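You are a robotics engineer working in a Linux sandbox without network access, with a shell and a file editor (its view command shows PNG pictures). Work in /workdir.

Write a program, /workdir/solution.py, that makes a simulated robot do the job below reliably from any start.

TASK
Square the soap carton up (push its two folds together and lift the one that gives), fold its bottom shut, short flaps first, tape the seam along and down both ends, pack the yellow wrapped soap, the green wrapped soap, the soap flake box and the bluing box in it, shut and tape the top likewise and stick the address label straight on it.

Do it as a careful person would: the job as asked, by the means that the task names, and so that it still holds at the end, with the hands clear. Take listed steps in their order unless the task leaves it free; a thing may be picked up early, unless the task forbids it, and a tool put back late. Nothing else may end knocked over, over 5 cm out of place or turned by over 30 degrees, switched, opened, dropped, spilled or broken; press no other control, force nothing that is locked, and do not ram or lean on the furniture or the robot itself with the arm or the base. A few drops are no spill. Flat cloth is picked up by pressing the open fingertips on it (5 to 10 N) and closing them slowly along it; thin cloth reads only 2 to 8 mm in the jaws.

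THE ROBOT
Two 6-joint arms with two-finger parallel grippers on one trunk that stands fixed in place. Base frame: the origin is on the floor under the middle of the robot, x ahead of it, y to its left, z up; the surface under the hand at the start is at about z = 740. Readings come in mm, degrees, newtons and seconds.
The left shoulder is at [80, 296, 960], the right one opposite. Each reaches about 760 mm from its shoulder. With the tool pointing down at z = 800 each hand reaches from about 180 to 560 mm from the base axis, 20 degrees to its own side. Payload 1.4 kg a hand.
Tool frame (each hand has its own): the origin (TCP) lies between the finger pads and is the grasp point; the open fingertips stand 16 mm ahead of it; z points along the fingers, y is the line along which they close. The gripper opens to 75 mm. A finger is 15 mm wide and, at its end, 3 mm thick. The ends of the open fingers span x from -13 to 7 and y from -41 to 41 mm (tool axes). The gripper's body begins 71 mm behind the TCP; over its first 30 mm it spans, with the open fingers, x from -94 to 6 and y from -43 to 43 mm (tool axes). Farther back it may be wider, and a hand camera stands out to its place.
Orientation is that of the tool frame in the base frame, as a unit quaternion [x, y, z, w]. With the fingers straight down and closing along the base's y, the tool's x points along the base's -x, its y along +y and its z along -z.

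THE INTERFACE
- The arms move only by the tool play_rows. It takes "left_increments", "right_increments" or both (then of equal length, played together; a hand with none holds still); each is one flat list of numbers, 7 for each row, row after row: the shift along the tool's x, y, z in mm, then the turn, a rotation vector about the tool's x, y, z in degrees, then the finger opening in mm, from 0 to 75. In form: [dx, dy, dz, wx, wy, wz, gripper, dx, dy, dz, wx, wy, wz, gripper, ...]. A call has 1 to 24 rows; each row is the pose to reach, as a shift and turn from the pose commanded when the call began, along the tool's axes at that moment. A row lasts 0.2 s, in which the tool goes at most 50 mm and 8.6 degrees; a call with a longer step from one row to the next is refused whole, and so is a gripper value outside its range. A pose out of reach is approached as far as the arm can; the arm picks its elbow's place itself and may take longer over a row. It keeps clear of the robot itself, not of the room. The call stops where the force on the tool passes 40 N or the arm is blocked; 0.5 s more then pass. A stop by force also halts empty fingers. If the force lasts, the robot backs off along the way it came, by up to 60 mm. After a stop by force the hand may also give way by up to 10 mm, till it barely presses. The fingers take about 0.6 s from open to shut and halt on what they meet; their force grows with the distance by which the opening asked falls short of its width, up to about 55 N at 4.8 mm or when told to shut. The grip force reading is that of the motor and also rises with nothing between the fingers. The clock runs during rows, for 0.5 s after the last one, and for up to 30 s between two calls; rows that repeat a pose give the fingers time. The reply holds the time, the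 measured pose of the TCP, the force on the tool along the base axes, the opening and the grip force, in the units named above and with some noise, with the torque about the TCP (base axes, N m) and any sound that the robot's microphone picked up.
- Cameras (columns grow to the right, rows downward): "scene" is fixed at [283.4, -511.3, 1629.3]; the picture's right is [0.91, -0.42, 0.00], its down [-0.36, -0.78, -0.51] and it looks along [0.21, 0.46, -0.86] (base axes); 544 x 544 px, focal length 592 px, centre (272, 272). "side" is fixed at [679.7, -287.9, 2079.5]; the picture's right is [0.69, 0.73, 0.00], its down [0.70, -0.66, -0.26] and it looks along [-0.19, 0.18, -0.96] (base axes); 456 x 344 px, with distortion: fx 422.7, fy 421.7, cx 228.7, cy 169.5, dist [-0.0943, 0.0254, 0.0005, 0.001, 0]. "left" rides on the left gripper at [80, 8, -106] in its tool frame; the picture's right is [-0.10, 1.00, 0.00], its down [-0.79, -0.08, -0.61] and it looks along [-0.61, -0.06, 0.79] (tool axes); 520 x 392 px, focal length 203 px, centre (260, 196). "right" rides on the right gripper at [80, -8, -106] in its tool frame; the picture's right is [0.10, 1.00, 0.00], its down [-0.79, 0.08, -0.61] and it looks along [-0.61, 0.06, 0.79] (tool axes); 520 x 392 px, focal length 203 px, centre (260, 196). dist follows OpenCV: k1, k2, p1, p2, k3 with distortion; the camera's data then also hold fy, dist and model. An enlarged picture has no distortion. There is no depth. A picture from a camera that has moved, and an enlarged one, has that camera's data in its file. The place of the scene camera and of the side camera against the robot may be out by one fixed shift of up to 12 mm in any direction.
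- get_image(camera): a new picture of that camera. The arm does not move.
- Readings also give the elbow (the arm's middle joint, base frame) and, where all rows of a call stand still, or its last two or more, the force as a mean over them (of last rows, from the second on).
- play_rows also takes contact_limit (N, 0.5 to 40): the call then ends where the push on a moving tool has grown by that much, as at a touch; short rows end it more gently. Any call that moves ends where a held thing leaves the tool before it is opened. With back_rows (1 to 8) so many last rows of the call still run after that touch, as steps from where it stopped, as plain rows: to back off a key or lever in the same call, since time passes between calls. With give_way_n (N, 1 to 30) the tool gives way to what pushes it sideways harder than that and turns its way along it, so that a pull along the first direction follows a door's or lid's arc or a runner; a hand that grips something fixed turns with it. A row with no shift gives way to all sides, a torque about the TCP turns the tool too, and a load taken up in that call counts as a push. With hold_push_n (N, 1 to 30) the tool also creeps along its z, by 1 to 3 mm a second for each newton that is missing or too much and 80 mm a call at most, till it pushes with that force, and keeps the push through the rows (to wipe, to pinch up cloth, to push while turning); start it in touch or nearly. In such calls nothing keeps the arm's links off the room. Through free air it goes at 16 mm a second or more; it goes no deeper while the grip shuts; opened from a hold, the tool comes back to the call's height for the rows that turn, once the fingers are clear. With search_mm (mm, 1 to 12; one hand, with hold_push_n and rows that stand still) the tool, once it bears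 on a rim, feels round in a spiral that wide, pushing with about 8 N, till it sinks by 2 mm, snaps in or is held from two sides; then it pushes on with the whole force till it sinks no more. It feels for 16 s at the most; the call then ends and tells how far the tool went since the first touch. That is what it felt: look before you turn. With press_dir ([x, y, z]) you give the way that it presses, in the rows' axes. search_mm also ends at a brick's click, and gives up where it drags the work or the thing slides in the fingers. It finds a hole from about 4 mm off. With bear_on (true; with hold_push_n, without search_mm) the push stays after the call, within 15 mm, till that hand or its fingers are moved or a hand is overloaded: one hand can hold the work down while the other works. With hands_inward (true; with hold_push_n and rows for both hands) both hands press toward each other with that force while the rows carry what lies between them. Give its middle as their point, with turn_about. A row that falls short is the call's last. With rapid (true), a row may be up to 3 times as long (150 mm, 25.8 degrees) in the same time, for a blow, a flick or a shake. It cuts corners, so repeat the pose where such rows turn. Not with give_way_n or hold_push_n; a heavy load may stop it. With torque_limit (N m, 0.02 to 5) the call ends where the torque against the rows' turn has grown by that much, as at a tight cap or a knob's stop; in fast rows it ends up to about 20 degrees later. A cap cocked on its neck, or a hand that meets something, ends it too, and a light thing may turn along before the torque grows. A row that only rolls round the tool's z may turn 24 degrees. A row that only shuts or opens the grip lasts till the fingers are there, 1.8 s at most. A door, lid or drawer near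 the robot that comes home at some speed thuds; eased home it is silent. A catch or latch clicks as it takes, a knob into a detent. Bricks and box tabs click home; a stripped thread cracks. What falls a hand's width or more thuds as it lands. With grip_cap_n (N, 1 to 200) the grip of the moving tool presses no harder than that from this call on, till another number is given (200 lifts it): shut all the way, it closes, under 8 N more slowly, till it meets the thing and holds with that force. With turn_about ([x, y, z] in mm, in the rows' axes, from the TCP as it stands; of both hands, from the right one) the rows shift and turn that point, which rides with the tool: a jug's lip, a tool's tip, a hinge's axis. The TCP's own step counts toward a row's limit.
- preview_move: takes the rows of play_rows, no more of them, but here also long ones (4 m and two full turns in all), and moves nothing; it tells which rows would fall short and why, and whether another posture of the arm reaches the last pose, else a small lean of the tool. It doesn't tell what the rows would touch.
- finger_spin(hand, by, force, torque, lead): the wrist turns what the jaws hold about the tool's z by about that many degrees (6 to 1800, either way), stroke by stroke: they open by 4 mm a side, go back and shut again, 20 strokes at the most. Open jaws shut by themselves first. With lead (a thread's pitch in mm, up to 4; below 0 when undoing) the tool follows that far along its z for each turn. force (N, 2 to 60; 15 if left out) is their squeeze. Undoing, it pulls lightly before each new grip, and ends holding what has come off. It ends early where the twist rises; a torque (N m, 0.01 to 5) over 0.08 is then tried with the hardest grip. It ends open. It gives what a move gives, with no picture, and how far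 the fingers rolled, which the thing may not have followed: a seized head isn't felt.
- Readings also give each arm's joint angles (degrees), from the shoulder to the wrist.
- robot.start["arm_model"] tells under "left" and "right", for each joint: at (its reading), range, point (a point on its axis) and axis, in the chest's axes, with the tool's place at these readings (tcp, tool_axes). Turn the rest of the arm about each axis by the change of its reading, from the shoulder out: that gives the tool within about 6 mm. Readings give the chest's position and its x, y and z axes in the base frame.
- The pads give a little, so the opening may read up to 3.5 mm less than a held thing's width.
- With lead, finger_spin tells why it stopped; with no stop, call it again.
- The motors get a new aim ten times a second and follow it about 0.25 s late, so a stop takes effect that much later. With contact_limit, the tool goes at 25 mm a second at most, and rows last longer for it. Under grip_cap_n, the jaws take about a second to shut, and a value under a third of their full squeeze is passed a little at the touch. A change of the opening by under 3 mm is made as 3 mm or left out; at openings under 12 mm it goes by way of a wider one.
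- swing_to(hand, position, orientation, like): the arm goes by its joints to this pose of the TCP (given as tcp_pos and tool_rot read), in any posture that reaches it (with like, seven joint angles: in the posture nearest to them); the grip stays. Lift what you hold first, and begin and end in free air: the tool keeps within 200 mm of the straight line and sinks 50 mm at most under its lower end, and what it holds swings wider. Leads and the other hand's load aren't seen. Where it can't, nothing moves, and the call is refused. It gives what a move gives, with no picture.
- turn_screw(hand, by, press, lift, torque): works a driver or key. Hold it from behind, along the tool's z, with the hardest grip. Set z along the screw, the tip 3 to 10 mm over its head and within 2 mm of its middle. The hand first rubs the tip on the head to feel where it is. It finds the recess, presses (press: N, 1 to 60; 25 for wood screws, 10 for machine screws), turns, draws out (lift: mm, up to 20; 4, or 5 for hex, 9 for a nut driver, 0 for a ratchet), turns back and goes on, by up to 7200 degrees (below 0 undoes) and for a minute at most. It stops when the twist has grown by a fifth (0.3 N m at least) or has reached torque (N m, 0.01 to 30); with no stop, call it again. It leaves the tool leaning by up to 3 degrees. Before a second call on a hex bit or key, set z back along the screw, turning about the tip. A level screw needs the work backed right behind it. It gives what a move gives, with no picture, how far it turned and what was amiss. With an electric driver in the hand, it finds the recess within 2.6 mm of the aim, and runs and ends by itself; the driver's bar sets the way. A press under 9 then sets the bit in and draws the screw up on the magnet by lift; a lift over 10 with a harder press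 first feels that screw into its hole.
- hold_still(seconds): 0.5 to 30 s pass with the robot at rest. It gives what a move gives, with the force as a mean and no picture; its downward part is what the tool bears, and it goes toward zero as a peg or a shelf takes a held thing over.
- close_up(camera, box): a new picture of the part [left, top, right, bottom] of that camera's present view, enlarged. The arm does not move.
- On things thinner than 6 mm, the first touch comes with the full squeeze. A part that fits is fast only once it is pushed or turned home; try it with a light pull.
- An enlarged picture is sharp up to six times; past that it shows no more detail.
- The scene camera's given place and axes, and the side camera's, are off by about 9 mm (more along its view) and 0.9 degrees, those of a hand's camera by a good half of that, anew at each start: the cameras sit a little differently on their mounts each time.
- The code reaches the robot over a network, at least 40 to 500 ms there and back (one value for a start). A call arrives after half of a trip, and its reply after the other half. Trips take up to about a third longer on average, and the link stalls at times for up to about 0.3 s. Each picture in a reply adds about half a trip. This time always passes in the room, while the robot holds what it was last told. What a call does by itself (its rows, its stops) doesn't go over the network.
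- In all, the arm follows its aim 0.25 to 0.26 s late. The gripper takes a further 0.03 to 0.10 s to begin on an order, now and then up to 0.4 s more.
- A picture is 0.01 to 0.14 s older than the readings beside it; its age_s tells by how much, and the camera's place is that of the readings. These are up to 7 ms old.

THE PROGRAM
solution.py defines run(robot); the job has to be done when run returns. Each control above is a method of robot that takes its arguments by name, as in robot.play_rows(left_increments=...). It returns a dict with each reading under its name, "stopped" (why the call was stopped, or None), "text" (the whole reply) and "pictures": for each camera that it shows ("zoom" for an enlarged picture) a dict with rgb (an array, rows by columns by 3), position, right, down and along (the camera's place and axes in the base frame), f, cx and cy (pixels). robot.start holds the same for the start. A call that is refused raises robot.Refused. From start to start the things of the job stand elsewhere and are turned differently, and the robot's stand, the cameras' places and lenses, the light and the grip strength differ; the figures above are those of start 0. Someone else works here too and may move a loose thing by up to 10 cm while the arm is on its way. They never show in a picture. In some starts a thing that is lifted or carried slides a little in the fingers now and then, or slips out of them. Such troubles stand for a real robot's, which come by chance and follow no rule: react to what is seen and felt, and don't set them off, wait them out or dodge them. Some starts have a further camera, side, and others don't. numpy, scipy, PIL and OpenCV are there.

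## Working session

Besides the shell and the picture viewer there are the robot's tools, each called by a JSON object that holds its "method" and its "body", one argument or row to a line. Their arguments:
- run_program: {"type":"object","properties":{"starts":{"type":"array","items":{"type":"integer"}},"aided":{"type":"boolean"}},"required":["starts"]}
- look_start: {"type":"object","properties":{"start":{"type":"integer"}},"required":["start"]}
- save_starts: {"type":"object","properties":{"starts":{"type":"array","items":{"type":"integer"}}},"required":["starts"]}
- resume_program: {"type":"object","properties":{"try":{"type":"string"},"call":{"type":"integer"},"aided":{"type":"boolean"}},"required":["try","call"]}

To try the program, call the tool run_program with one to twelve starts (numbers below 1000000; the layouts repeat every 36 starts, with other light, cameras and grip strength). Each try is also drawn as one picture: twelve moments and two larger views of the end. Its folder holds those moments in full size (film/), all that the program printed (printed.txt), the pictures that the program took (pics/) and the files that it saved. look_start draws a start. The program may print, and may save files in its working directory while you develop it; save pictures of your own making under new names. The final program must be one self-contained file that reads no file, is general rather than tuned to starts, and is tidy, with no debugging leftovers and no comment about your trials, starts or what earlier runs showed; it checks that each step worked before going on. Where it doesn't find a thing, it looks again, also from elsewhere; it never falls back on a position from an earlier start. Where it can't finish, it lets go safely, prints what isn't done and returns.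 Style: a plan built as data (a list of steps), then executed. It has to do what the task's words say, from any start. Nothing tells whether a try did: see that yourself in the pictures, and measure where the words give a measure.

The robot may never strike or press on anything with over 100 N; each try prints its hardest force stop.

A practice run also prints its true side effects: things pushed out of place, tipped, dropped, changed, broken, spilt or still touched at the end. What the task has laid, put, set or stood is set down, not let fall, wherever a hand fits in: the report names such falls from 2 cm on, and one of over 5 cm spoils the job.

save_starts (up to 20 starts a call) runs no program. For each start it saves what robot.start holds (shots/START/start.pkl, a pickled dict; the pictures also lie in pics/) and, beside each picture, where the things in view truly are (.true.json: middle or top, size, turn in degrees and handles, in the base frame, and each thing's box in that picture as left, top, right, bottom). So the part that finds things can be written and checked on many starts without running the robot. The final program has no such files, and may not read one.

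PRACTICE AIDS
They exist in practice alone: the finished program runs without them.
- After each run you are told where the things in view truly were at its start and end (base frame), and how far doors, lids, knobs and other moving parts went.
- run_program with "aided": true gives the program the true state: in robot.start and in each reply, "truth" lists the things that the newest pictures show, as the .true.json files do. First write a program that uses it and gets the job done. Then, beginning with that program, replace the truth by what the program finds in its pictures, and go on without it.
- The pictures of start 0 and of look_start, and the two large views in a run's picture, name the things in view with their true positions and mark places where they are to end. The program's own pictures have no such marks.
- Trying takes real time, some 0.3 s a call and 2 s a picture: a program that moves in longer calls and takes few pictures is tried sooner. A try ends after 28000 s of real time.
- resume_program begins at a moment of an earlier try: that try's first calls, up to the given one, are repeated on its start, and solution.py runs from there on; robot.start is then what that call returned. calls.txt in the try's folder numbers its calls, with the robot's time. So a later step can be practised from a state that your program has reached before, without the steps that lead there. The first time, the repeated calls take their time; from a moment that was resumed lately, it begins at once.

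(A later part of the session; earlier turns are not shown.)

```bash
cd /workdir
cat src/e_plan.py src/f_carton.py src/j_job.py
```

```text
# ---------------------------------------------------------------- choosing postures

class Stance:
    """Poses of one or both hands at one moment, with the work that their tips may touch.
    Poses that are only commanded, in order to press on something, need to clear nothing but the robot."""

    def __init__(self, poses, work=(), openings=None, held=(), others=(), commanded=False):
        self.poses, self.work, self.openings, self.held = poses, list(work), openings or {}, held
        self.others, self.commanded = list(others), commanded


COMFORT = vec(10, 10, 14, 10, 10, 12)


def strain(stance, obstacles):
    """How far joints and clearances fall short of what is comfortable; all zero if they don't."""
    parts, bodies = [], []
    for hand, pose in stance.poses.items():
        q, opening = inverse(hand, pose), stance.openings.get(hand, 0)
        parts.append(1.5 * (COMFORT - np.minimum(q - SAFE_RANGE[:, 0], SAFE_RANGE[:, 1] - q)))
        bodies.append(hand_balls(hand, pose, opening, q))
        if stance.commanded:
            parts.append(12 - clearances(bodies[-1], ROBOT))
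            continue
        behind_tips = np.linalg.norm(gripper_balls(opening)[:, [0, 2]] - (0, 15), axis=1)
        wanted = np.r_[np.clip(0.2 * behind_tips - 3, -3, 12), np.full(9, 15)]
        parts.append(wanted - clearances(bodies[-1], stance.work + [TABLE_TOP]))
        parts.append(14 - clearances(bodies[-1], obstacles + stance.others + ROBOT))
    if len(stance.held):
        parts.append(10 - clearances(stance.held, obstacles + ROBOT))
        bodies[-1] = np.vstack([bodies[-1], stance.held])
    if len(bodies) == 2:
        parts.append(25 - balls_apart(*bodies))
    return np.maximum(np.concatenate(parts), 0)


def worst(stances, obstacles):
    return max(strain(stance, obstacles).max() for stance in stances)


def minimise(residuals, x, rounds=14, longest=1.5):
    """Damped Gauss-Newton steps on the sum of squares; gives the numbers and their residuals."""
    now, damping = residuals(x), 1.0
    for _ in range(rounds):
        slopes = np.array([residuals(x + d) - now for d in 0.02 * np.eye(len(x))]).T / 0.02
        for _ in range(5):
            step = np.linalg.solve(slopes.T @ slopes + damping * np.eye(len(x)), -slopes.T @ now)
            step *= min(1.0, longest / (np.abs(step).max() + 1e-9))
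            after = residuals(x + step)
            if after @ after < now @ now:
                break
            damping, longest = 5 * damping, 0.6 * np.abs(step).max()
        else:
            break
        gain, x, now, damping = now @ now - after @ after, x + step, after, damping / 3
        if gain < 0.3 + 0.01 * (now @ now):
            break
    return x, now


def tune(stances_of, usual, leeway, obstacles=(), starts=()):
    """The numbers near the usual ones for which all stances are comfortable, and the worst strain left."""
    usual, leeway, best = np.array(usual, float), np.array(leeway, float), None

    def residuals(x):
        return np.concatenate([2 * x] + [strain(s, list(obstacles)) for s in stances_of(usual + leeway * x)])

    for first in (usual, *starts):
        x, left = minimise(residuals, (np.array(first) - usual) / leeway)
        if best is None or left @ left < best[0]:
            best = left @ left, usual + leeway * x, left[len(x):].max()
        if best[2] < 3:
            break
    return best[1:]


def leaning(frame, toward, left, spin):
    """Fingers down in a frame, the hand spun about them and then leant along its x and y."""
    return frame.R @ turn((-left, toward, 0)) @ rz(spin) @ DOWN


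# ---------------------------------------------------------------- ways through free air

class Space:
    """Tells which joint angles of one arm keep clear of blocks and of the other arm."""

    def __init__(self, rig, hand, blocks, other, opening, held):
        self.hand, self.blocks, self.other = hand, list(blocks) + ROBOT + [TABLE_TOP], other
        self.opening, self.held = opening, held
        self.low, self.high = (SAFE_RANGE + rig.offsets[hand][:, None] + (2, -2)).T
        self.ends = []

    def balls(self, q):
        pose = forward(self.hand, q)
        return np.vstack([hand_balls(self.hand, pose, self.opening, q), placed(pose, self.held)])

    def room(self, q):
        balls = self.balls(q)
        return min(clearances(balls, self.blocks).min(), balls_apart(balls, self.other).min() - 8)

    def free(self, q):
        """Well clear, or near an end of the way and no closer to things than that end is."""
        return self.room(q) >= min([22] + [room - 1.5 + 0.7 * np.abs(q - end).max() for end, room in self.ends])

    def open_between(self, a, b):
        count = int(np.abs((b - a) * JOINT_REACH).sum() / 14) + 2
        return all(self.free(a + (b - a) * share) for share in (0.5 + 0.618 * np.arange(count)) % 1)

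    def way(self, start, goal):
        """Joint angles from start to goal, by way of as few and as near postures as can be found."""
        self.ends = [(q, self.room(q)) for q in (start, goal)]
        if self.open_between(start, goal):
            return [start, goal]
        random = np.random.default_rng(0)
        trees = [[start]], [[goal]]
        for k in range(1500):
            mine, theirs = trees[k % 2], trees[1 - k % 2]
            stem = mine[random.integers(len(mine))]
            spread = random.choice([4, 10, 20]) * vec(0.7, 0.7, 0.7, 1.2, 1.2, 1.5)
            share = random.choice([0, 0.3, 0.5])
            q = np.clip(stem[-1] + share * (theirs[0][0] - stem[-1]) + random.normal(0, spread), self.low, self.high)
            if self.free(q) and self.open_between(stem[-1], q):
                mine.append(stem + [q])
                for branch in sorted(theirs, key=lambda b: np.abs(b[-1] - q).sum())[:2]:
                    if self.open_between(q, branch[-1]):
                        return self.shortened((mine[-1] + branch[::-1])[::1 - 2 * (k % 2)])
        raise Trouble(f"no free way for the {self.hand} hand")

    def shortened(self, way):
        for _ in range(3):
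            for i in range(len(way) - 2, 0, -1):
                if self.open_between(way[i - 1], way[i + 1]):
                    del way[i]
                    continue
                nearer = 0.6 * way[i] + 0.2 * (way[i - 1] + way[i + 1])
                if self.free(nearer) and all(self.open_between(nearer, way[j]) for j in (i - 1, i + 1)):
                    way[i] = nearer
        return way


JOINT_REACH = vec(6, 6, 5, 4, 3, 2)


def row_joints(hand, way, step):
    """Joint angles along a way, one row of motion apart."""
    rows = [way[0]]
    for a, b in zip(way, way[1:]):
        count = int(np.abs(b - a).max() / 0.8) + 1
        fine = [a + (b - a) * (i + 1) / count for i in range(count)]
        for q in fine[:-1]:
            far, turned = forward(hand, rows[-1]).gap(forward(hand, q))
            if far > 0.8 * step or turned > step / 7:
                rows.append(q)
        rows.append(b)
    return rows


def travel(rig, goals, blocks, grips=None, step=44.0, rest=0):
    """Takes one or both hands through free air to their goals, together where that is safe."""
    grips = grips or {}
    for hand in rig.unsure & set(goals):
        rig.resync(hand)
    at = {h: inverse(h, rig.pose(h) if h not in goals else rig.aim[h]) for h in HANDS}
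    spaces = {h: Space(rig, h, blocks, None, max(rig.grip[h], grips.get(h, 0)), rig.held[h]) for h in HANDS}
    ends = {h: inverse(h, goal) for h, goal in goals.items()}
    order = sorted(goals, key=lambda h: -balls_apart(spaces[h].balls(ends[h]), spaces[OTHER[h]].balls(at[OTHER[h]])).min())
    rows = {}
    for hand in order:
        if rig.room(hand, goals[hand]) < -2:
            raise Trouble(f"out of reach for the {hand} hand")
        spaces[hand].other = spaces[OTHER[hand]].balls(at[OTHER[hand]])
        rows[hand] = row_joints(hand, spaces[hand].way(at[hand], ends[hand]), step)
        at[hand] = ends[hand]
    if len(order) == 2:
        first, second = order
        for wait in range(0, len(rows[first]) + 3, 3):
            later = rows[second][:1] * wait + rows[second]
            pairs = [(rows[first][min(k, len(rows[first]) - 1)], q) for k, q in enumerate(later + later[-1:] * len(rows[first]))]
            if all(balls_apart(spaces[first].balls(a), spaces[second].balls(b)).min() > 25 for a, b in pairs):
                break
        rows[second] = later
    rig.follow({h: [forward(h, q) for q in rows[h][1:]] for h in rows}, grips, step=49, spin=8.4, rest=rest)

# ---------------------------------------------------------------- the carton

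BOARD, FLAP = 3.5, 86.0
HALF_LENGTH, HALF_WIDTH, SHORT_HINGE, LONG_HINGE = 121.75, 86.75, 47.0, 50.5
FLAPS = {"left": (0, 1), "right": (0, -1), "far": (1, 0), "near": (-1, 0)}


def flap_frame(box, flap, angle):
    """Frame on the hinge of an upper flap: x out of its outer face, z up the flap. box is the frame
    of the standing carton: in the middle of its walls, y along the seam to the left, z up."""
    x, y = FLAPS[flap]
    return box @ Pose((x * HALF_WIDTH, y * HALF_LENGTH, LONG_HINGE if x else SHORT_HINGE),
                      rz(heading((x, y))) @ ry(-angle))


def carton_blocks(box, angles, solid=True):
    """The standing carton as blocks: its walls down to the table, and the upper flaps at these angles."""
    depth = box.p[2] - TABLE
    blocks = [Block(flap_frame(box, f, a) @ Pose((0, 0, FLAP / 2)), (BOARD, 233 if FLAPS[f][0] else 163, FLAP))
              for f, a in angles.items()]
    if solid:
        return blocks + [Block(box @ Pose((0, 0, (SHORT_HINGE - depth) / 2)), (177, 247, SHORT_HINGE + depth))]
    return blocks + [Block(flap_frame(box, f, 0) @ Pose((0, 0, -(depth + 50) / 2)),
                           (BOARD, 247 if FLAPS[f][0] else 177, depth + 50)) for f in FLAPS]


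def fingertip(axes, normal, opening=0.0, side=0):
    """The point of a fingertip, in the tool frame, that meets a face with this outward normal."""
    return vec(0.5, side * (opening / 2 + 1), 13.5) - vec(6.5, 1.5, 2.5) * np.tanh(3 * axes.T @ normal)


def touching(axes, point, normal, gap=0.0, opening=0.0, side=0):
    return Pose(point + gap * normal - axes @ fingertip(axes, normal, opening, side), axes)


def on_flap(box, flap, angle, radius, along, axes, gap=0.0, opening=0.0, side=0):
    """The hand with a fingertip on the outer face of a flap; along counts toward the box's x or y."""
    frame = flap_frame(box, flap, angle)
    point = frame((BOARD / 2, 0, radius)) + along * box.R[:, 1 if FLAPS[flap][0] else 0]
    return touching(axes, point, frame.R[:, 0], gap, opening, side)


def flap_push(box, flap, angle, radius):
    """The force that a flap takes, this far from its hinge, on its way to being shut."""
    moment = (290 if FLAPS[flap][0] else 205) * min(1.0, 0.1 + angle / 60)
    return -moment / radius * flap_frame(box, flap, angle).R[:, 0]


def blend(x, at, knots):
    """Numbers between rows of x, which hold at the knots."""
    return np.array([np.interp(at, knots, column) for column in np.reshape(x, (len(knots), -1)).T])

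# ---------------------------------------------------------------- what is known, and looking again

SURVEY = {"left": [(12, 5, 104, 66, 90, 10), (12, 8, 100, 62, 112, -55), (40, -2, 108, 62, 116, -80),
                   (20, 22, 80, 48, 80, -75), (8, 8, 116, 42, 56, 40), (20, 18, 86, 76, 72, 85)],
          "right": [(6, 5, 104, 66, 90, 5), (-12, 8, 100, 62, 112, -62), (14, -2, 108, 62, 118, -100),
                    (20, 22, 80, 48, 80, -75), (8, 8, 116, 42, 56, 40), (20, 18, 86, 76, 72, 85)]}
REST = {"left": forward("left", (-5, 2, 98, 72, 90, 0)), "right": forward("right", (-18, 2, 98, 72, 90, 0))}
GUN_BLOCKS = [span(Pose(), (-297, -160), (18, 42), (-29, 18)), span(Pose(), (-165, -52), (-5, 112), (-29, 29)),
              span(Pose(), (-60, 12), (-12, 35), (-29, 27))]
LOOKOUT = {"left": (345, 65, 1085, 100), "right": (255, -355, 952, 0)}
THING_MATCH, CARTON_MATCH, CLEAR_MATCH = 0.4, 0.16, 0.215


class Job:
    """The robot, and all that is known of the table and the things on it."""

    def __init__(self, robot):
        self.rig = Rig(robot)
        self.table = self.carton = self.gun = self.gun_home = self.feeder = None
        self.goods, self.packed, self.clutter, self.mishaps = {}, {}, [], []
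        self.square_at = self.route = self.work = self.zone = self.keeping = None
        self.holding, self.pressing, self.lost = {}, False, {}

    def things(self):
        """Blocks for each of the loose things on the table."""
        things = {name: [block] for name, block in self.goods.items()}
        if self.gun:
            things["gun"] = [block.moved(self.gun) for block in GUN_BLOCKS]
        if self.feeder:
            things["feeder"] = [FEEDER.moved(self.feeder), Block(self.feeder, LABEL)]
        if self.carton:
            things["carton"] = self.carton.blocks()
        carried = [name for name, _ in self.holding.values()]
        return {name: blocks for name, blocks in things.items() if name not in carried}

    def other_goods(self, name):
        return [good for other, good in {**self.goods, **self.packed}.items() if other != name and other not in self.lost]

    def take_up(self, hand, name, grasp, balls):
        self.holding[hand], self.rig.held[hand] = (name, grasp), placed(grasp.inv(), balls)

    def let_be(self, hand, place):
        name, self.rig.held[hand] = self.holding.pop(hand)[0], NOTHING
        if name in GOODS:
            self.goods[name] = place
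        if name == "gun":
            self.gun = place

    def obstacles(self, *without):
        return self.clutter + [b for name, blocks in self.things().items() if name not in without for b in blocks]

    def travel(self, goals, grips=None, **options):
        """Takes hands to their goals; an idle hand that would be in the way goes to rest."""
        for hand, goal in list(goals.items()):
            idle = OTHER[hand] not in goals and not (self.keeping or self.pressing)
            wanted = np.vstack([hand_balls(hand, p, 75, inverse(hand, p)) for p in (goal, goal.backed(-80))])
            if idle and balls_apart(wanted, self.rig.balls(OTHER[hand])).min() < 60:
                goals = {**goals, OTHER[hand]: REST[OTHER[hand]]}
        travel(self.rig, goals, self.obstacles(), grips, **options)


def look_round(job, postures=range(6)):
    """Views of the whole table from several postures of both arms."""
    views = []
    for k in postures:
        job.travel({h: forward(h, SURVEY[h][k]) for h in HANDS}, dict.fromkeys(HANDS, 75), rest=2)
        views += [job.rig.look(camera) for camera in (CAMERAS if k == 1 else HANDS)]
    return views


def sure(found, least, what):
    pose, match = found
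    if match < least:
        raise Trouble(f"the {what} is not to be seen")
    return pose


def survey(job):
    """Calibrates arms and cameras by views of the table, and finds all things in them."""
    rig = job.rig
    views = look_round(job)
    calibration = calibrate(views, rig.nominal_mounts)
    log('calibrated', calibration['good'], calibration['miss'])  # DEV
    if min(calibration["good"][h] for h in HANDS) < 150:
        raise Trouble("the cameras show too little of the table")
    rig.adopt(calibration)
    dump('survey.pkl', dict(views=[plain(v) for v in views], start=list(DEV.truth.values())))  # DEV
    middle = level_grid(np.arange(330, 640, 10.0), np.arange(-450, 250, 10.0), TABLE)
    for camera in CAMERAS:
        tints = [chroma(v.sample(v.rgb, middle))[v.sees(middle)] for v in views if v.camera == camera]
        rig.casts[camera] = np.median(np.vstack(tints), axis=0) - WOOD
    for view in views:
        view.cast = rig.casts[view.camera]
    table = job.table = Table(views)
    for name in sorted(GOODS):
        job.goods[name] = sure(find_good(views, table, name, job.other_goods(name)), THING_MATCH, name)
    job.feeder = sure(find_label(views, table), THING_MATCH, "label")
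    job.gun = job.gun_home = sure(find_gun(views, table), THING_MATCH - 0.1, "tape gun")
    job.carton = Carton(sure(find_flat(views, table), CARTON_MATCH, "carton"), 2.0)
    job.clutter = table.clutter(views, [b for blocks in job.things().values() for b in blocks])
    dev_survey(job, views)  # DEV


def stand_back(job, hands=HANDS):
    """Takes hands to where they look down on the carton and leave the scene camera's view of it free."""
    def pose(x):
        return Pose(x[:3], tool_axes(vec(*job.carton.pose.p[:2], TABLE + 50) - x[:3], (-1, 0, -1)) @ rz(x[3]))

    job.travel({h: pose(tune(lambda x: [Stance({h: pose(x)}, openings={h: 75})], LOOKOUT[h], (25, 25, 20, 20), job.obstacles())[0])
                for h in hands}, rest=2)


def see_carton(job, *flaps, reach=16, swing=5, widely=False):
    """Measures where the carton is and how the named upper flaps stand; gives how far it was off (mm).
    job.mishaps lists the other ways in which it may have come to lie."""
    before, screens = job.carton, job.obstacles("carton")[len(job.clutter):]

    def fitted(guess, far, turned):
        sight = Sight(views, guess.pose.p, 250 + far, screens)
        seen = Carton(sight.fit(guess.model(), guess.pose, far, turned), guess.wall, guess.upper, guess.lower)
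        loose_walls = seen.upper == seen.lower == OPEN and (job.mishaps or seen.wall > 10)
        if loose_walls:
            seen = fit_walls(sight, seen)
        for flap in flaps:
            seen.upper[flap] = flap_angle(sight, seen, flap)
        if flaps or loose_walls:
            seen.pose = sight.fit(seen.model(), seen.pose, 6, 1)
        return seen, sight.match(seen.model(), seen.pose) * (1.5 if seen.upper == seen.lower == SHUT else 1)

    for last_look in (bool(job.keeping or job.holding or job.pressing), True):
        views = job.rig.look_at(before.pose.p, 460 + 2 * reach)
        seen, match = fitted(before, reach, swing)
        if match < CLEAR_MATCH + 0.04 * bool(job.mishaps):
            log('   weak %.2f' % match)  # DEV
            searches = [(before, 112, 36)] + [(guess, 72, 20) for guess in job.mishaps]
            if widely and match < CARTON_MATCH:
                views = [job.rig.look(camera) for camera in CAMERAS]
                searches += [(guess, 200, 60) for guess in (before, *job.mishaps)]
            other, fit = max((fitted(*search) for search in searches), key=lambda option: option[1])
            if fit > max(match + 0.03, CLEAR_MATCH - 0.02):
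                seen, match = other, fit
        dev_carton(job, views, seen, match, flaps)  # DEV
        if match > (CLEAR_MATCH if job.mishaps and not last_look else CARTON_MATCH - 0.04 * (last_look and not job.mishaps)):
            job.carton, job.mishaps = seen, []
            return np.dot(before.pose.gap(seen.pose), (1, 2.5))
        if last_look:
            raise Trouble("the carton is not to be seen as it should stand")
        stand_back(job)


def fit_walls(sight, carton):
    """The open carton with the angle between its walls measured."""
    for step, count, reach, swing in ((3.0, 6, 24, 2.3), (1.5, 2, 4.5, 0.6)):
        options = [carton.sheared(wall) for wall in np.clip(carton.wall + step * np.arange(-count, count + 1), 2, 135)]
        models = [option.model() for option in options]
        for option, model in zip(options, models):
            option.pose = sight.best_near(model, option.pose, reach, swing, step)[0]
        carton = options[np.argmax([sight.match(m, o.pose, max(1.2, 0.7 * step)) for o, m in zip(options, models)])]
    return carton


def flap_angle(sight, carton, flap):
    def score(angle, blur):
        return sight.scores(carton.flap_model(flap, angle), carton.pose, np.zeros((1, 3)), blur)[0]

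    angles = np.arange(-15, 121 if flap in HANDS else 58, 3.0)
    rough = max(angles, key=lambda a: score(a, 2.1) * (1.5 if abs(a - carton.upper[flap]) < 13 else 1))
    return max(rough + np.arange(-2, 3.0), key=lambda a: score(a, 1.2))


def approach(job, plan, grips, *flaps):
    """Takes hands to the start that plan() gives with its moves, again if the carton has moved meanwhile."""
    for _ in range(3):
        start, moves = plan()
        job.travel(start, grips, rest=1)
        if see_carton(job, *flaps) < 11:
            if any(job.rig.aim[h].gap(start[h])[0] > 10 for h in start):
                job.travel(start, grips, rest=1)
            return moves
    raise Trouble("the carton does not stay in place")


def see_close(job, model, guess, size, hand, least=THING_MATCH):
    """The pose of a thing that is about at guess, from a close look; None if it is not there."""
    views = job.rig.look_at(guess.p, size + 120, ("scene", hand))
    pose, match = best_fit(views, model, [guess], size, 16, 16, job.carton.blocks())
    dev_thing(job, views, model, guess, pose, match)  # DEV
    return pose if match > least else None


def search(job, find, what):
    """Looks for a thing all over the table: from where the hands are, then from elsewhere."""
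    found, match = find([job.rig.look(camera) for camera in CAMERAS], job.table)
    log('   searched', what, match)  # DEV
    if match > THING_MATCH + 0.1:
        return found
    return sure(find(look_round(job, (1, 3, 5)), job.table), THING_MATCH - 0.1, what)
```

```bash
cd /workdir && cat src/n_flaps.py src/y_run.py
```

```text
# ---------------------------------------------------------------- folding the flaps

KEPT_AT = 27


def creasing_plan(job, hand):
    """An open hand's pose, by flap angle, as one finger folds its short flap in and the other stays outside."""
    side = -SIDE[hand]

    def pose(x, angle, gap=0.0):
        toward, left, spin = blend(x[:9], angle, (0, 70, 131))
        box, radius = job.carton.squared(), np.interp(angle, (0, 90), (66, 58))
        return on_flap(box, hand, angle, radius, x[9], leaning(box, toward, side * left, spin), gap, 75, -side)

    def stances(x):
        box = job.carton.squared()
        return [Stance({hand: pose(x, angle, gap)}, carton_blocks(box, {"far": 0, "near": 0, hand: angle}, solid=False), {hand: 75})
                for angle, gap in ((0, 20), (0, 0), (35, 0), (70, 0), (100, 0), (131, 0))]

    x, left = tune(stances, (0, 25, 0, 0, 15, 0, 0, 0, 0, -35), (15, 15, 20, 12, 12, 12, 8, 3, 3, 10), job.obstacles("carton"))
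    log('  crease', hand, x, round(left, 1))  # DEV
    return functools.partial(pose, x)


def keeping_plan(job):
    """The closed right hand's pose, by flap angle and distance from the hinge, on its short flap."""
    def pose(x, angle, gap=0.0, radius=60):
        box = job.carton.pose
        return on_flap(box, "right", angle, radius, x[6], leaning(box, *blend(x[:6], angle, (0, 95))), gap)

    def stances(x):
        return [Stance({"right": pose(x, *place)}, carton_blocks(job.carton.pose, {"far": far, "near": near, "right": place[0]}))
                for *place, far, near in ((0, 20, 0, 0), (0, 0, 0, 0), (95, 0, KEPT_AT, 43, 30), (95, 0, KEPT_AT, 72, 0))]

    x, left = tune(stances, (-10, -12, -90, 0, -22, -90, -14), (12, 4, 10, 10, 4, 10, 8), job.obstacles("carton"))
    log('  keep', x, round(left, 1))  # DEV
    return functools.partial(pose, x)


def keep_down(job, pose, start=0):
    """The right fingertip folds its short flap flat, and slides back along it to make way for the long flaps."""
    rig, box = job.rig, job.carton.pose

    def push(angle, radius):
        firmly = np.interp(angle, (50, 95), (2, 1))
        return pushing("right", pose(angle, 0, radius), firmly * flap_push(box, "right", angle, radius))

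    if start < 75:
        rig.go("right", *[push(angle, 60) for angle in np.linspace(0, 48, 6)], step=15)
        dev_note(job, 'keep48')  # DEV
        rig.go("right", *[push(angle, 60) for angle in np.linspace(58, 98, 5)], step=15, rest=10)
        dev_note(job, 'keep98')  # DEV
    rig.go("right", *[push(95, radius) for radius in (45, 36, KEPT_AT)], step=8, rest=1)
    for _ in range(3):
        _, along, height = box.inv()(rig.pose("right")(TIP) - pose(95, 0, KEPT_AT)(TIP) + box.p)
        log('   kept at', round(along, 1), round(height, 1))  # DEV
        if along < 4:
            break
        rig.go("right", rig.aim["right"].shifted(-0.8 * along * box.R[:, 1]), step=6, rest=1)
    dev_note(job, 'kept')  # DEV
    job.keeping = [pose(95, 0, KEPT_AT), pose(0, 25)]


def fold_short_flaps(job):
    """Each flap is pinched against its wall, so that it stays down; over the goods, the right one is held down instead."""
    rig, creasing = job.rig, ["left"] if job.packed else list(HANDS)

    def plan():
        poses = {h: creasing_plan(job, h) if h in creasing else keeping_plan(job) for h in HANDS}
        return {h: poses[h](0, 20) for h in HANDS}, poses

    poses = approach(job, plan, {h: 75 * (h in creasing) for h in HANDS})
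    box = job.carton.squared()

    def push(hand, angle):
        return pushing(hand, poses[hand](angle), flap_push(box, hand, angle, 60), vec(0, SIDE[hand] * 39, 14))

    rig.follow({h: [poses[h](0)] for h in HANDS}, step=20)
    first = [h for h in creasing if job.carton.upper[h] > 45] or creasing
    for hands in filter(None, (first, [h for h in creasing if h not in first])):
        rig.follow({h: [push(h, angle) for angle in np.linspace(0, 131, 14)] for h in hands}, step=20, rest=1)
        dev_note(job, '131')  # DEV
        rig.follow({h: [poses[h](131)] for h in hands}, dict.fromkeys(hands, 0), rest=6, may_stop=True)
    if job.packed:
        keep_down(job, poses["right"])
    else:
        rig.wait(3)
    dev_note(job, 'pinched')  # DEV
    rig.follow({h: [poses[h](131)] for h in creasing}, dict.fromkeys(creasing, 75), rest=2, may_stop=True)
    rig.follow({h: [poses[h](angle) for angle in (115, 100, 85, 70)] + [poses[h](70).backed(70)] for h in creasing}, step=25)
    job.carton = Carton(box, 90, {**job.carton.upper, "left": 95.0, "right": 95.0}, job.carton.lower)
    stand_back(job, creasing)
    see_carton(job, *HANDS, reach=24, swing=8)
    if min(job.carton.upper[h] for h in HANDS) < 80:
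        raise Trouble("a short flap has sprung back")


def flap_grip(box, flap, angle, x):
    """The left hand on the left end of a long flap."""
    tilt, radius, along = x[0], 62 + limited(x[1], 10), 96 + limited(x[2], 13)
    frame, side = flap_frame(box, flap, angle), box.R[:, 1]
    return Pose(frame((0, 0, radius)) + along * side, tool_axes(-side * cos(tilt) - frame.R[:, 2] * sin(tilt), -frame.R[:, 2]))


def winding(box, flap, angle, x, twist=3.0):
    """The pose to command so that the gripped flap comes to this angle."""
    pose = pushing("left", flap_grip(box, flap, angle, x), -3.5 * UP)
    return Pose(pose.p, turn(-twist * flap_frame(box, flap, 0).R[:, 1]) @ pose.R)


def fold_long_flap(job, flap):
    """The left hand rolls it most of the way down and lets it spring back to about half."""
    rig = job.rig

    def plan():
        box, start = job.carton.pose, job.carton.upper[flap]
        others = carton_blocks(box, {f: angle for f, angle in job.carton.upper.items() if f != flap})

        def stances(x):
            for angle, back, opening in ((start, 50, 30), (start, 0, 30), (35, 0, 4), (x[3], 0, 4), (45, 60, 25)):
                yield Stance({"left": flap_grip(box, flap, angle, x).backed(back)}, others, {"left": opening})
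            yield Stance({"left": winding(box, flap, x[3], x)})

        x, left = tune(stances, (20, 0, 0, 74), (15, 3, 2, 1.6), job.obstacles("carton"))
        log('  grip', flap, x, round(left, 1))  # DEV
        return {"left": flap_grip(box, flap, start, x).backed(50)}, x

    x = approach(job, plan, {"left": 32}, flap)
    box, start = job.carton.pose, job.carton.upper[flap]
    rig.go("left", flap_grip(box, flap, start, x), step=15, rest=1)
    rig.settle("left", flap_grip(box, flap, start, x), tries=1)
    rig.set_grip("left", 0)
    if not 1 < rig.opening("left") < 6:
        raise Trouble(f"the fingers missed the {flap} flap")

    wound = functools.partial(winding, box, flap, x=x)
    rig.go("left", wound(start, twist=0), *[wound(angle) for angle in np.linspace(start + 7, max(start + 7, 32), 5)], step=15, rest=1)
    dev_note(job, '35')  # DEV
    if job.keeping and flap == "near":
        rig.go("right", *job.keeping, step=15)
        job.keeping = None
        dev_note(job, 'unkept')  # DEV
    rig.go("left", *[wound(angle) for angle in np.linspace(40, x[3], 5)], step=15, rest=2, may_stop=True)
    rig.wait(3)
    dev_note(job, '72')  # DEV
    rig.go("left", flap_grip(box, flap, 60, x), flap_grip(box, flap, 45, x), step=15, spin=8)
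    rig.set_grip("left", 25, rest=2, may_stop=True)
    rig.go("left", flap_grip(box, flap, 45, x).backed(75), step=20)
    job.carton.upper[flap] = 42.0
    dev_note(job, 'released')  # DEV
    see_carton(job, flap)
    if job.carton.upper[flap] < 30:
        raise Trouble(f"the {flap} flap has sprung back")


def straddle(box, x, height):
    """The open left hand across the seam, a fingertip over each long flap."""
    axes = leaning(box, 0, x[1], -90)
    return Pose(box((0, x[0], LONG_HINGE + BOARD / 2 + height)) - axes @ vec(-5, 0, 15), axes)


def press_flaps_shut(job):
    """Presses both long flaps flat with the left hand and keeps them so; gives that hand's pose."""
    rig = job.rig

    def plan():
        box = job.carton.pose

        def stances(x):
            return [Stance({"left": straddle(box, x, 85)}, openings={"left": 75}),
                    Stance({"left": straddle(box, x, 0)}, carton_blocks(box, SHUT), {"left": 55})]

        x = tune(stances, (80, 38), (5, 10), job.obstacles("carton"))[0]
        return {"left": straddle(box, x, 90)}, x

    x = approach(job, plan, {"left": 75})
    box = job.carton.pose
    rig.go("left", straddle(box, x, 55), pushing("left", straddle(box, x, 30), -4 * UP), step=15, rest=1)
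    rig.go("left", pushing("left", straddle(box, x, 0), -12 * UP), grip=55, step=10, rest=3)
    st(rig, 'pressed')  # DEV
    if box.inv()(rig.pose("left")((-5, 0, 15)))[2] > LONG_HINGE + 14:
        raise Trouble("the long flaps do not go down")
    ajar, job.carton.upper, job.pressing = job.carton.upper, dict(SHUT), True
    see_carton(job)
    job.mishaps = [Carton(job.carton.pose, 90, ajar, job.carton.lower)] * (ajar != SHUT)
    return straddle(box, x, 0)

# ---------------------------------------------------------------- the plan

def closing(end):
    return [(f"fold the {end}'s far long flap", fold_long_flap, "far"),
            (f"fold the {end}'s near long flap", fold_long_flap, "near"),
            (f"tape the {end}", tape)]


PLAN = [("find the things", survey),
        ("make room", make_room),
        ("draw the flat carton near", draw_near),
        ("bring the goods within reach", gather_goods),
        ("square the carton up", square_up),
        ("turn it bottom up", turn_bottom_up),
        ("fold the bottom's short flaps", fold_short_flaps),
        ("set the carton in its place", bring_to_work),
        *closing("bottom"),
        ("turn it upright", turn_upright),
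        *[(f"pack the {name}", pack, name) for name in GOODS],
        ("fold the top's short flaps", fold_short_flaps),
        *closing("top"),
        ("put the tape gun back", return_gun),
        ("stick the label on", stick_label),
        ("check the label", check_label)]
TRIES = 4


def set_down(job, hand):
    """Puts away the gun or the good that a hand still holds; if that has slipped out, finds it again."""
    rig, name = job.rig, job.holding[hand][0]
    if name != "label" and rig.opening(hand) < 12:
        job.let_be(hand, job.gun if name == "gun" else job.goods.get(name))
        job.lost[name] = hand
    elif name == "gun":
        lay_gun(job, job.gun)
    elif name in GOODS:
        put(job, hand, job.goods[name], LIFT, 22)


def let_go(job):
    """After trouble: both hands let go of the carton, put away what they hold and draw back."""
    rig, way_out, job.keeping, job.pressing = job.rig, job.keeping, None, False
    for hand in HANDS:
        rig.go(hand, rig.pose(hand), may_stop=True)
        if hand not in job.holding and rig.opening(hand) > rig.grip[hand] + 1:
            rig.set_grip(hand, min(rig.opening(hand) + 22, 75), grip_cap_n=200, may_stop=True)
    for hand in HANDS:
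        near = job.carton and clearances(rig.balls(hand), job.obstacles()).min() < 15
        if hand == "right" and way_out:
            rig.go(hand, *way_out, step=15, may_stop=True)
        elif near and hand not in job.holding:
            rig.go(hand, rig.pose(hand).backed(60), step=20, may_stop=True)
    for hand in list(job.holding):
        set_down(job, hand)


def look_again(job):
    """After trouble: finds the carton as it now stands, and whatever has slipped from the fingers."""
    stand_back(job)
    see_carton(job, reach=32, swing=8, widely=True)
    while job.lost:
        name, hand = job.lost.popitem()
        if name in GOODS:
            job.goods[name] = hand == "right" and search_carton(job, name) or search_good(job, name)
        elif name == "gun":
            job.gun = search(job, find_gun, "tape gun")


def attempt(what, step, *arguments):
    try:
        step(*arguments)
    except (Trouble, arguments[0].rig.robot.Refused) as trouble:
        print(f"{what}: {trouble}")
        dev_trouble(arguments[0], what, trouble)  # DEV
        return False
    return True


def run(robot):
    job = Job(robot)
    job, first = dev_start(job)  # DEV
    for number, (what, step, *arguments) in enumerate(PLAN):
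        if not dev_step(job, number, first, what): continue  # DEV
        for _ in range(TRIES):
            if attempt(what, step, job, *arguments):
                break
            if attempt("let go", let_go, job) and job.carton:
                attempt("look again", look_again, job)
        else:
            print("Not done:", "; ".join(later[0] for later in PLAN[number:]))
            return
        dev_done(job, number, what)  # DEV
    print("The carton is packed, taped and labelled.")
```

```bash
cd /workdir && cat src/o_tape.py src/p_label.py
```

```text
# ---------------------------------------------------------------- taping

FOR_TAPING = gun_grasp(178, 10, True)


def gun_strain(job, gun, grasp):
    lifted = gun.shifted(55 * UP)
    return worst([Stance({"right": p}, openings={"right": 52}) for p in (gun @ grasp, (gun @ grasp).backed(70), lifted @ grasp)],
                 job.obstacles("gun"))


def bearing(job, gun, force=(0, 0, 0)):
    """The pose to command so that the held gun stands at a pose, its roller pushing with a force."""
    grasp = job.holding["right"][1]
    pose = pushing("right", gun @ grasp, GUN_WEIGHT * UP, grasp.inv()(GUN_MIDDLE))
    return pushing("right", pose, force, grasp.inv().p)


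def rolled(gun, roll):
    """The gun turned about its handle, and how high it then has to be lifted to rest on its edge."""
    return gun @ Pose((0, HANDLE_Y, 0), rx(roll)) @ Pose((0, -HANDLE_Y, 0)), 82 * abs(sin(roll)) * UP


def find_gun_again(job):
    """Whether the gun is still about where it was."""
    expected = job.gun
    pose = see_close(job, gun_model(), expected @ Pose(ROLL), 380, "right")
    job.gun = pose @ Pose(-ROLL) if pose else search(job, find_gun, "tape gun")
    return pose and np.dot(job.gun.gap(expected), (1, 2)) < 25


def take_gun(job, grasp, roll=0.0):
    rig = job.rig
    job.travel({"right": (rolled(job.gun, roll)[0] @ grasp).backed(70)}, {"right": 52}, rest=2)
    if not find_gun_again(job):
        raise Trouble("the tape gun has been moved")
    gun, lift = rolled(job.gun, roll)
    close_in(rig, "right", gun @ grasp, 42)
    along, _, height = gun.inv()(rig.pose("right").p)
    rig.set_grip("right", 30, rest=1, grip_cap_n=200)
    rig.go("right", rig.aim["right"].shifted(lift / 2), grip=0, rest=4)
    if not 17 < rig.opening("right") < 29:
        raise Trouble("the fingers missed the tape gun's handle")
    job.take_up("right", "gun", Pose((along, HANDLE_Y, height), grasp.R), GUN_BALLS)


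def release_gun(job, gun, roll=0.0):
    rig, pose = job.rig, rolled(gun, roll)[0] @ job.holding["right"][1]
    rig.go("right", pose.shifted(rolled(gun, roll)[1] / 2 - UP), step=10, rest=1)
    rig.set_grip("right", 52, may_stop=True)
    job.let_be("right", gun)
    rig.go("right", pose.backed(75), step=25)


def lay_gun(job, gun):
    job.travel({"right": bearing(job, gun.shifted(50 * UP))})
    job.rig.go("right", bearing(job, gun.shifted(8 * UP)), step=12)
    release_gun(job, gun)


def shift_gun(job, goal, slack=0.0):
    """Slides the gun to the goal, give or take the slack; where it lies far out, the hand leans and tips it."""
    middle = Pose(GUN_MIDDLE)

    def eased(x):
        dx, dy, yaw = slack * np.tanh(x[4:])
        return goal @ middle @ Pose((dx, dy, 0), rz(0.75 * yaw)) @ middle.inv()

    def stances(x):
        return [Stance({"right": (rolled(gun, roll)[0] @ gun_grasp(*x[:2], False)).backed(back)}, openings={"right": 52})
                for gun, roll in ((job.gun, x[2]), (eased(x), x[3])) for back in (0, 70)]

    x, left = tune(stances, (232, 10, 0, 0, 0, 0, 0), (5, 12, 4, 2, 0.5, 0.5, 0.5), job.obstacles("gun"))
    log('  shift gun', x, round(left, 1), np.array(job.gun.gap(goal)))  # DEV
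    take_gun(job, gun_grasp(*x[:2], False), x[2])
    first, last = (Pose.shifted(*rolled(gun, roll)) @ middle for gun, roll in ((job.gun, x[2]), (eased(x), x[3])))
    way = [first.towards(last, k) @ middle.inv() @ job.holding["right"][1] for k in np.linspace(0, 1, 6)]
    job.rig.go("right", *[pose.shifted(3 * UP) for pose in way], step=15, spin=6, rest=1)
    job.rig.settle("right", way[-1].shifted(UP), within=3, tries=2)
    release_gun(job, eased(x), x[3])


def handy_gun_pose(job, near):
    """The nearest pose in which the gun lies free and can be held as taping needs."""
    middle, others, best = Pose(GUN_MIDDLE), job.obstacles("gun") + working_zone(job.work), (np.inf, None)
    changes = itertools.product(range(-140, 41, 20), range(-60, 161, 20), range(-12, 67, 6))
    for cost, x, y, yaw in sorted((math.hypot(x, y) / 25 + abs(yaw) / 12, x, y, yaw) for x, y, yaw in changes):
        if cost > best[0]:
            break
        gun = (near @ middle @ Pose(R=rz(yaw))).shifted((x, y, 0)) @ middle.inv()
        if job.rig.room("right", gun @ FOR_TAPING) < 0 or not job.table.holds(gun([ROLL, (-225, HANDLE_Y, 0)]), 10).all():
            continue
        crowded = max(0, 15 - clearances(placed(gun, GUN_BALLS), others).min())
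        best = min(best, (cost + gun_strain(job, gun, FOR_TAPING) + crowded, gun), key=lambda option: option[0])
    if not best[1]:
        raise Trouble("no place to take the tape gun from")
    return best[1]


def ready_gun(job):
    for _ in range(3):
        if gun_strain(job, job.gun, FOR_TAPING) < 10:
            return
        shift_gun(job, handy_gun_pose(job, job.gun))
        find_gun_again(job)
    raise Trouble("the tape gun does not come to lie within reach")


def return_gun(job):
    for attempt in range(3):
        far, turned = (job.gun @ Pose(GUN_MIDDLE)).gap(job.gun_home @ Pose(GUN_MIDDLE))
        log('  gun from home', round(far), round(turned))  # DEV
        if far < (38 if attempt else 25) and turned < (23 if attempt else 15):
            return
        shift_gun(job, job.gun_home, 22 / (1 + attempt / 2))
        find_gun_again(job)
    raise Trouble("the tape gun is not back in its place")


def far_hold(box, x, gap=0.0):
    """The closed left hand on the far flap, out of the gun's way."""
    return touching(leaning(box, *x[1:]), box((66, limited(x[0], 105), LONG_HINGE + BOARD / 2)), UP, gap)


def far_hold_plan(job):
    box = job.carton.pose
    guns = [gun_at(box, *place) for place in ((40, 12, 85), (123, 12, 46), (136, -56, 42), (165, -30, 46))]

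    def stances(x):
        return [Stance({"left": far_hold(box, x), "right": gun @ FOR_TAPING}, carton_blocks(box, SHUT), {"right": 22},
                       placed(gun, GUN_BALLS)) for gun in guns]

    x, left = tune(stances, (60, 40, 40, -60), (60, 25, 25, 40), job.obstacles("carton", "gun"))
    log('  far hold', x, round(left, 1))  # DEV
    return functools.partial(far_hold, box, x)


def run_tape(job, across, hold):
    """Rolls the tape up the right end, along the seam and down the left end, and cuts it.
    The left hand keeps the flaps down: across the seam at first, then on the far flap."""
    rig, box, top, steep, low = job.rig, job.carton.pose, -3.0, 86, 42

    def gun(along, height, rise, push=0.0, press=0.0):
        return bearing(job, gun_at(box, along, top + height, rise), box.R @ vec(0, push, -press))

    def roller():
        return (box.inv() @ rig.pose("right") @ job.holding["right"][1].inv()).p - (0, 0, LONG_HINGE + BOARD / 2)

    def holding(pose, push, press):
        return pushing("left", pose, box.R @ vec(0, push, -press))

    job.travel({"right": gun(-165, -45, steep)}, rest=1)
    dev_gun(job, 'ready')  # DEV
    rig.go("right", gun(-160, -54, steep), gun(-140, -54, steep), step=15)
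    rig.both([{"right": gun(-135, -54, steep, 6), "left": holding(across, -2.5, 12)}], step=10, rest=1)
    right_end = roller()[1]
    dev_gun(job, 'wall')  # DEV
    rig.go("right", gun(right_end, -18, steep, 6), step=10)
    rig.heard.clear()
    rig.go("right", gun(right_end, 18, steep, 4.5), step=5)
    dev_gun(job, 'over')  # DEV
    rig.both([{"right": gun(right_end + 23, 24, steep), "left": holding(across, 0, 12)}], step=10)
    rig.go("right", gun(right_end + 25, 12, steep, 0.5, 5), step=8)
    dev_gun(job, 'down')  # DEV
    rig.go("right", gun(-25, 12, 90, 0.5, 5), step=14)
    top += roller()[2] - ROLLER
    dev_gun(job, 'mid')  # DEV
    rig.go("left", across.shifted(25 * UP), step=25)
    job.travel({"left": hold(25)}, {"left": 0})
    rig.go("left", hold(), holding(hold(), 0, 9), step=12, rest=1)
    rig.go("right", gun(40, 12, 85, 0.5, 5), gun(112, 12, 48, 0.5, 5), step=14)
    dev_gun(job, 'end')  # DEV
    left_end = right_end + 2 * (HALF_LENGTH + BOARD / 2 + ROLLER) - 1
    for landing in (-8, -14):
        rig.go("right", gun(left_end + 4, 12, low, 0.5, 4), gun(left_end + 15, 8, low, 0, 2), step=6)
        dev_gun(job, 'drop')  # DEV
        rig.go("right", gun(left_end + 14, landing - 2, low), gun(left_end + 4, landing, low), step=8)
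        dev_gun(job, 'off')  # DEV
        rig.both([{"right": gun(left_end, landing, low, -5.5), "left": holding(hold(), 2, 9)}], step=8, rest=1)
        dev_gun(job, 'wall2')  # DEV
        rig.go("right", gun(left_end, -40, low, -5.5), step=10)
        dev_gun(job, 'half')  # DEV
        if roller()[2] < -24:
            break
    whole = "rip" in rig.heard and "snap" not in rig.heard
    rig.go("right", gun(left_end, -60, low, -5.5), step=10, rest=1)
    dev_gun(job, 'bottom')  # DEV
    rig.both([{"right": gun(left_end + 8, -58, low), "left": holding(hold(), 0, 9)}], step=15)
    dev_gun(job, 'c0')  # DEV
    rig.go("right", gun(left_end + 25, -50, 55), step=15)
    dev_gun(job, 'c1')  # DEV
    rig.go("left", hold(20), hold(20).shifted(box.R @ vec(45, 0, 45)), step=25)
    dev_gun(job, 'c2')  # DEV
    rig.go("right", gun(left_end + 45, 20, 55), gun(165, 65, 80), gun(60, 70, 90), step=25)
    dev_gun(job, 'cut')  # DEV
    return whole


def tape_shows(job):
    """Whether tape is seen all along the seam and well down both ends, more orange or shinier than the card beside it."""
    top, wall = LONG_HINGE + BOARD / 2, HALF_LENGTH + BOARD / 2
    spots = [(y, top) for y in np.linspace(-105, 105, 8)] + [(side * wall, top - depth) for side in (-1, 1) for depth in (14, 32)]
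    points = job.carton.pose([[(x, y, z) for x in (-45, -9, 0, 9, 45)] for y, z in spots])
    normals = np.array([UP if z == top else np.sign(y) * job.carton.pose.R[:, 1] for y, z in spots])
    views, contrasts = job.rig.look_at(job.carton.pose.p, 380), []
    for view in views:
        logs = np.log(view.sample(cv2.blur(view.rgb, (3, 3)), points) + 8.0)
        excess = np.median(logs[:, 1:4], axis=1) - logs[:, [0, 4]].mean(1)
        contrast = np.maximum(excess[:, 0] - excess[:, 2], excess[:, 0])
        behind = hidden(view.pose.p, points.reshape(-1, 3), job.carton.blocks()).reshape(points.shape[:2])
        rays = view.pose.p - points[:, 2]
        facing = (normals * rays).sum(1) > 0.17 * np.linalg.norm(rays, axis=1)
        contrasts.append(np.where((view.sees(points) & ~behind).all(1) & facing, contrast, -np.inf))
    log('  tape', *['%s %s' % (v.camera[0], np.round(100 * np.maximum(c, -0.99)).astype(int)) for v, c in zip(views, contrasts)])  # DEV
    keep(job, 'tape', views, job.carton.model(), job.carton.pose, 380)  # DEV
    best = np.max(contrasts, axis=0)
    return ((best > 0.12) | np.isinf(best)).all()


def tape(job):
    ready_gun(job)
    across, hold = press_flaps_shut(job), far_hold_plan(job)
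    take_gun(job, FOR_TAPING)
    rest = job.gun
    job.rig.go("right", bearing(job, rest.shifted(60 * UP)), step=20)
    unbroken = run_tape(job, across, hold)
    job.pressing = False
    lay_gun(job, rest)
    stand_back(job)
    see_carton(job, reach=32, swing=10)
    if not (tape_shows(job) and unbroken):
        raise Trouble("the tape does not run the whole way")

# ---------------------------------------------------------------- the label

LABEL_PLACE = Pose((-40, 5, LONG_HINGE + BOARD / 2), rz(-90))


def label_clamp(tilt):
    """The frame of the fingertips on the label's free end, in the label's frame; its x runs down between the pads."""
    return Pose((16 - LABEL[0] / 2, 0, 0), ry(tilt))


def label_grip(swing, side, flipped):
    """The left hand in the frame of its fingertips, swung aside in the plane of the pads."""
    axes = rz(-swing) @ tool_axes((1, 0, 0), (0, -1 if flipped else 1, 0))
    return Pose(vec(0, limited(side, 20), 0) - axes @ vec(0, 0, 16), axes)


def laying_label(job, grip, tilt, forth, up):
    return job.carton.pose @ LABEL_PLACE @ Pose((forth, 0, up)) @ label_clamp(tilt) @ grip


def on_label(job, along, gap=0.0):
    """The closed right hand on the label as it lies on the carton."""
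    box = job.carton.pose
    return touching(leaning(box, -25, -22, -60), (box @ LABEL_PLACE)((along, 0, 0)), UP, gap)


def label_plan(job):
    """The clamp and grip with which the hand keeps clear of the carton, at the feeder and in laying the label."""
    plans = []
    for flipped in (False, True):
        def stances(x):
            clamp, grip = label_clamp(25 + limited(x[2], 18)), label_grip(*x[:2], flipped)
            for back, up in ((55, 18), (25, 0), (0, 0), (50, 80)):
                pose = job.feeder @ Pose((-back, 0, up)) @ clamp @ grip
                yield Stance({"left": pose}, openings={"left": 22}, others=job.carton.blocks())
            for place in ((10, 8, 85), (10, 7, 38), (20, 3, 22), (30, 0, 6), (30, -75, 45)):
                yield Stance({"left": laying_label(job, grip, *place), "right": on_label(job, 42)}, job.carton.blocks())

        x, left = tune(stances, (0, 0, 0), (16, 9, 5), job.obstacles("feeder", "carton"), [(40, 10, 10), (-20, 10, 10)])
        plans.append((left + np.abs(x) @ (0.06, 0, 0.2) + 2 * flipped, label_clamp(25 + limited(x[2], 18)), label_grip(*x[:2], flipped)))
        log('  label', flipped, x, round(left, 1))  # DEV
    return min(plans, key=lambda plan: plan[0])[1:]


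def take_label(job):
    rig = job.rig
    for _ in range(3):
        expected, (clamp, grip) = job.feeder, label_plan(job)
        grasp = clamp @ grip
        job.travel({"left": expected @ Pose((-55, 0, 18)) @ grasp}, {"left": 22}, rest=2)
        pose = see_close(job, label_model(), expected, 180, "left")
        job.feeder = pose or search(job, find_label, "label")
        if pose and sum(pose.gap(expected)) < 18:
            break
    else:
        raise Trouble("the label does not stay in place")
    for back, step in ((25, 15), (0, 8)):
        pose = job.feeder @ Pose((-back, 0, 0)) @ grasp
        rig.go("left", pose, step=step, rest=1)
        rig.settle("left", pose)
    rig.set_grip("left", 0, rest=4, grip_cap_n=200)
    st(rig, 'label grip')  # DEV
    offset = job.feeder.inv()(rig.pose("left").p) - grasp.p
    rig.go("left", *[job.feeder @ Pose((-back, 0, up)) @ grasp for back, up in ((10, 10), (25, 25), (40, 45), (50, 80))], step=8)
    st(rig, 'label off')  # DEV
    if rig.opening("left") < 0.15 and see_close(job, label_model(), job.feeder, 180, "left", THING_MATCH + 0.1):
        raise Trouble("the fingers missed the label")
    balls = np.array([(x, y, (-57 - x) / 3, 14) for x in (-20, 15, 48) for y in (-26, 0, 26)])
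    job.take_up("left", "label", label_clamp(25) @ grip.shifted(offset * (1, 1, 0)), balls)


def stick_label(job):
    """The left hand lays the label's far end on the carton, the right presses it on, and then all of it."""
    rig = job.rig
    if "left" not in job.holding:
        take_label(job)
    laying = functools.partial(laying_label, job, label_clamp(25).inv() @ job.holding["left"][1])
    finger = functools.partial(on_label, job)

    def press(along):
        rig.go("right", finger(along, 20), finger(along), pushing("right", finger(along), -6 * UP), step=13, rest=2)

    approach(job, lambda: ({"left": laying(10, 8, 85), "right": finger(110, 60)}, None), {"right": 0})
    rig.go("left", laying(10, 8, 62), step=12, rest=1)
    rig.settle("left", laying(10, 8, 62), within=1)
    lag = Pose(rig.aim["left"].p - rig.pose("left").p)
    rig.go("left", *[lag @ laying(*place) for place in ((10, 7, 38), (20, 3, 22), (30, 0, 6))], step=7, rest=1)
    press(42)
    rig.set_grip("left", 14, rest=2, may_stop=True)
    job.let_be("left", None)
    rig.go("left", laying(30, -15, 6), step=5)
    rig.go("left", laying(30, -40, 8), laying(30, -75, 45), step=15)
    for along in (14, -14, -43):
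        rig.go("right", rig.pose("right").shifted(10 * UP), step=14)
        press(along)
    rig.go("right", finger(-43, 30), finger(20, 80), step=20)


def check_label(job):
    stand_back(job)
    see_carton(job)
    goal = job.carton.pose @ LABEL_PLACE
    model = Model([Block(Pose(), LABEL)], 10)
    model.add_spots("white", 1.0, np.linspace(-50, 50, 8), (-33, 33), [0.2])
    pose, match = best_fit(job.rig.look_at(goal.p, 260), model, [goal], 140, 32, 30)
    log('label on carton', goal.inv()(pose.p), goal.gap(pose), match)  # DEV
    if match < THING_MATCH or goal.gap(pose)[1] > 8:
        raise Trouble("the label does not lie straight on the carton")
```

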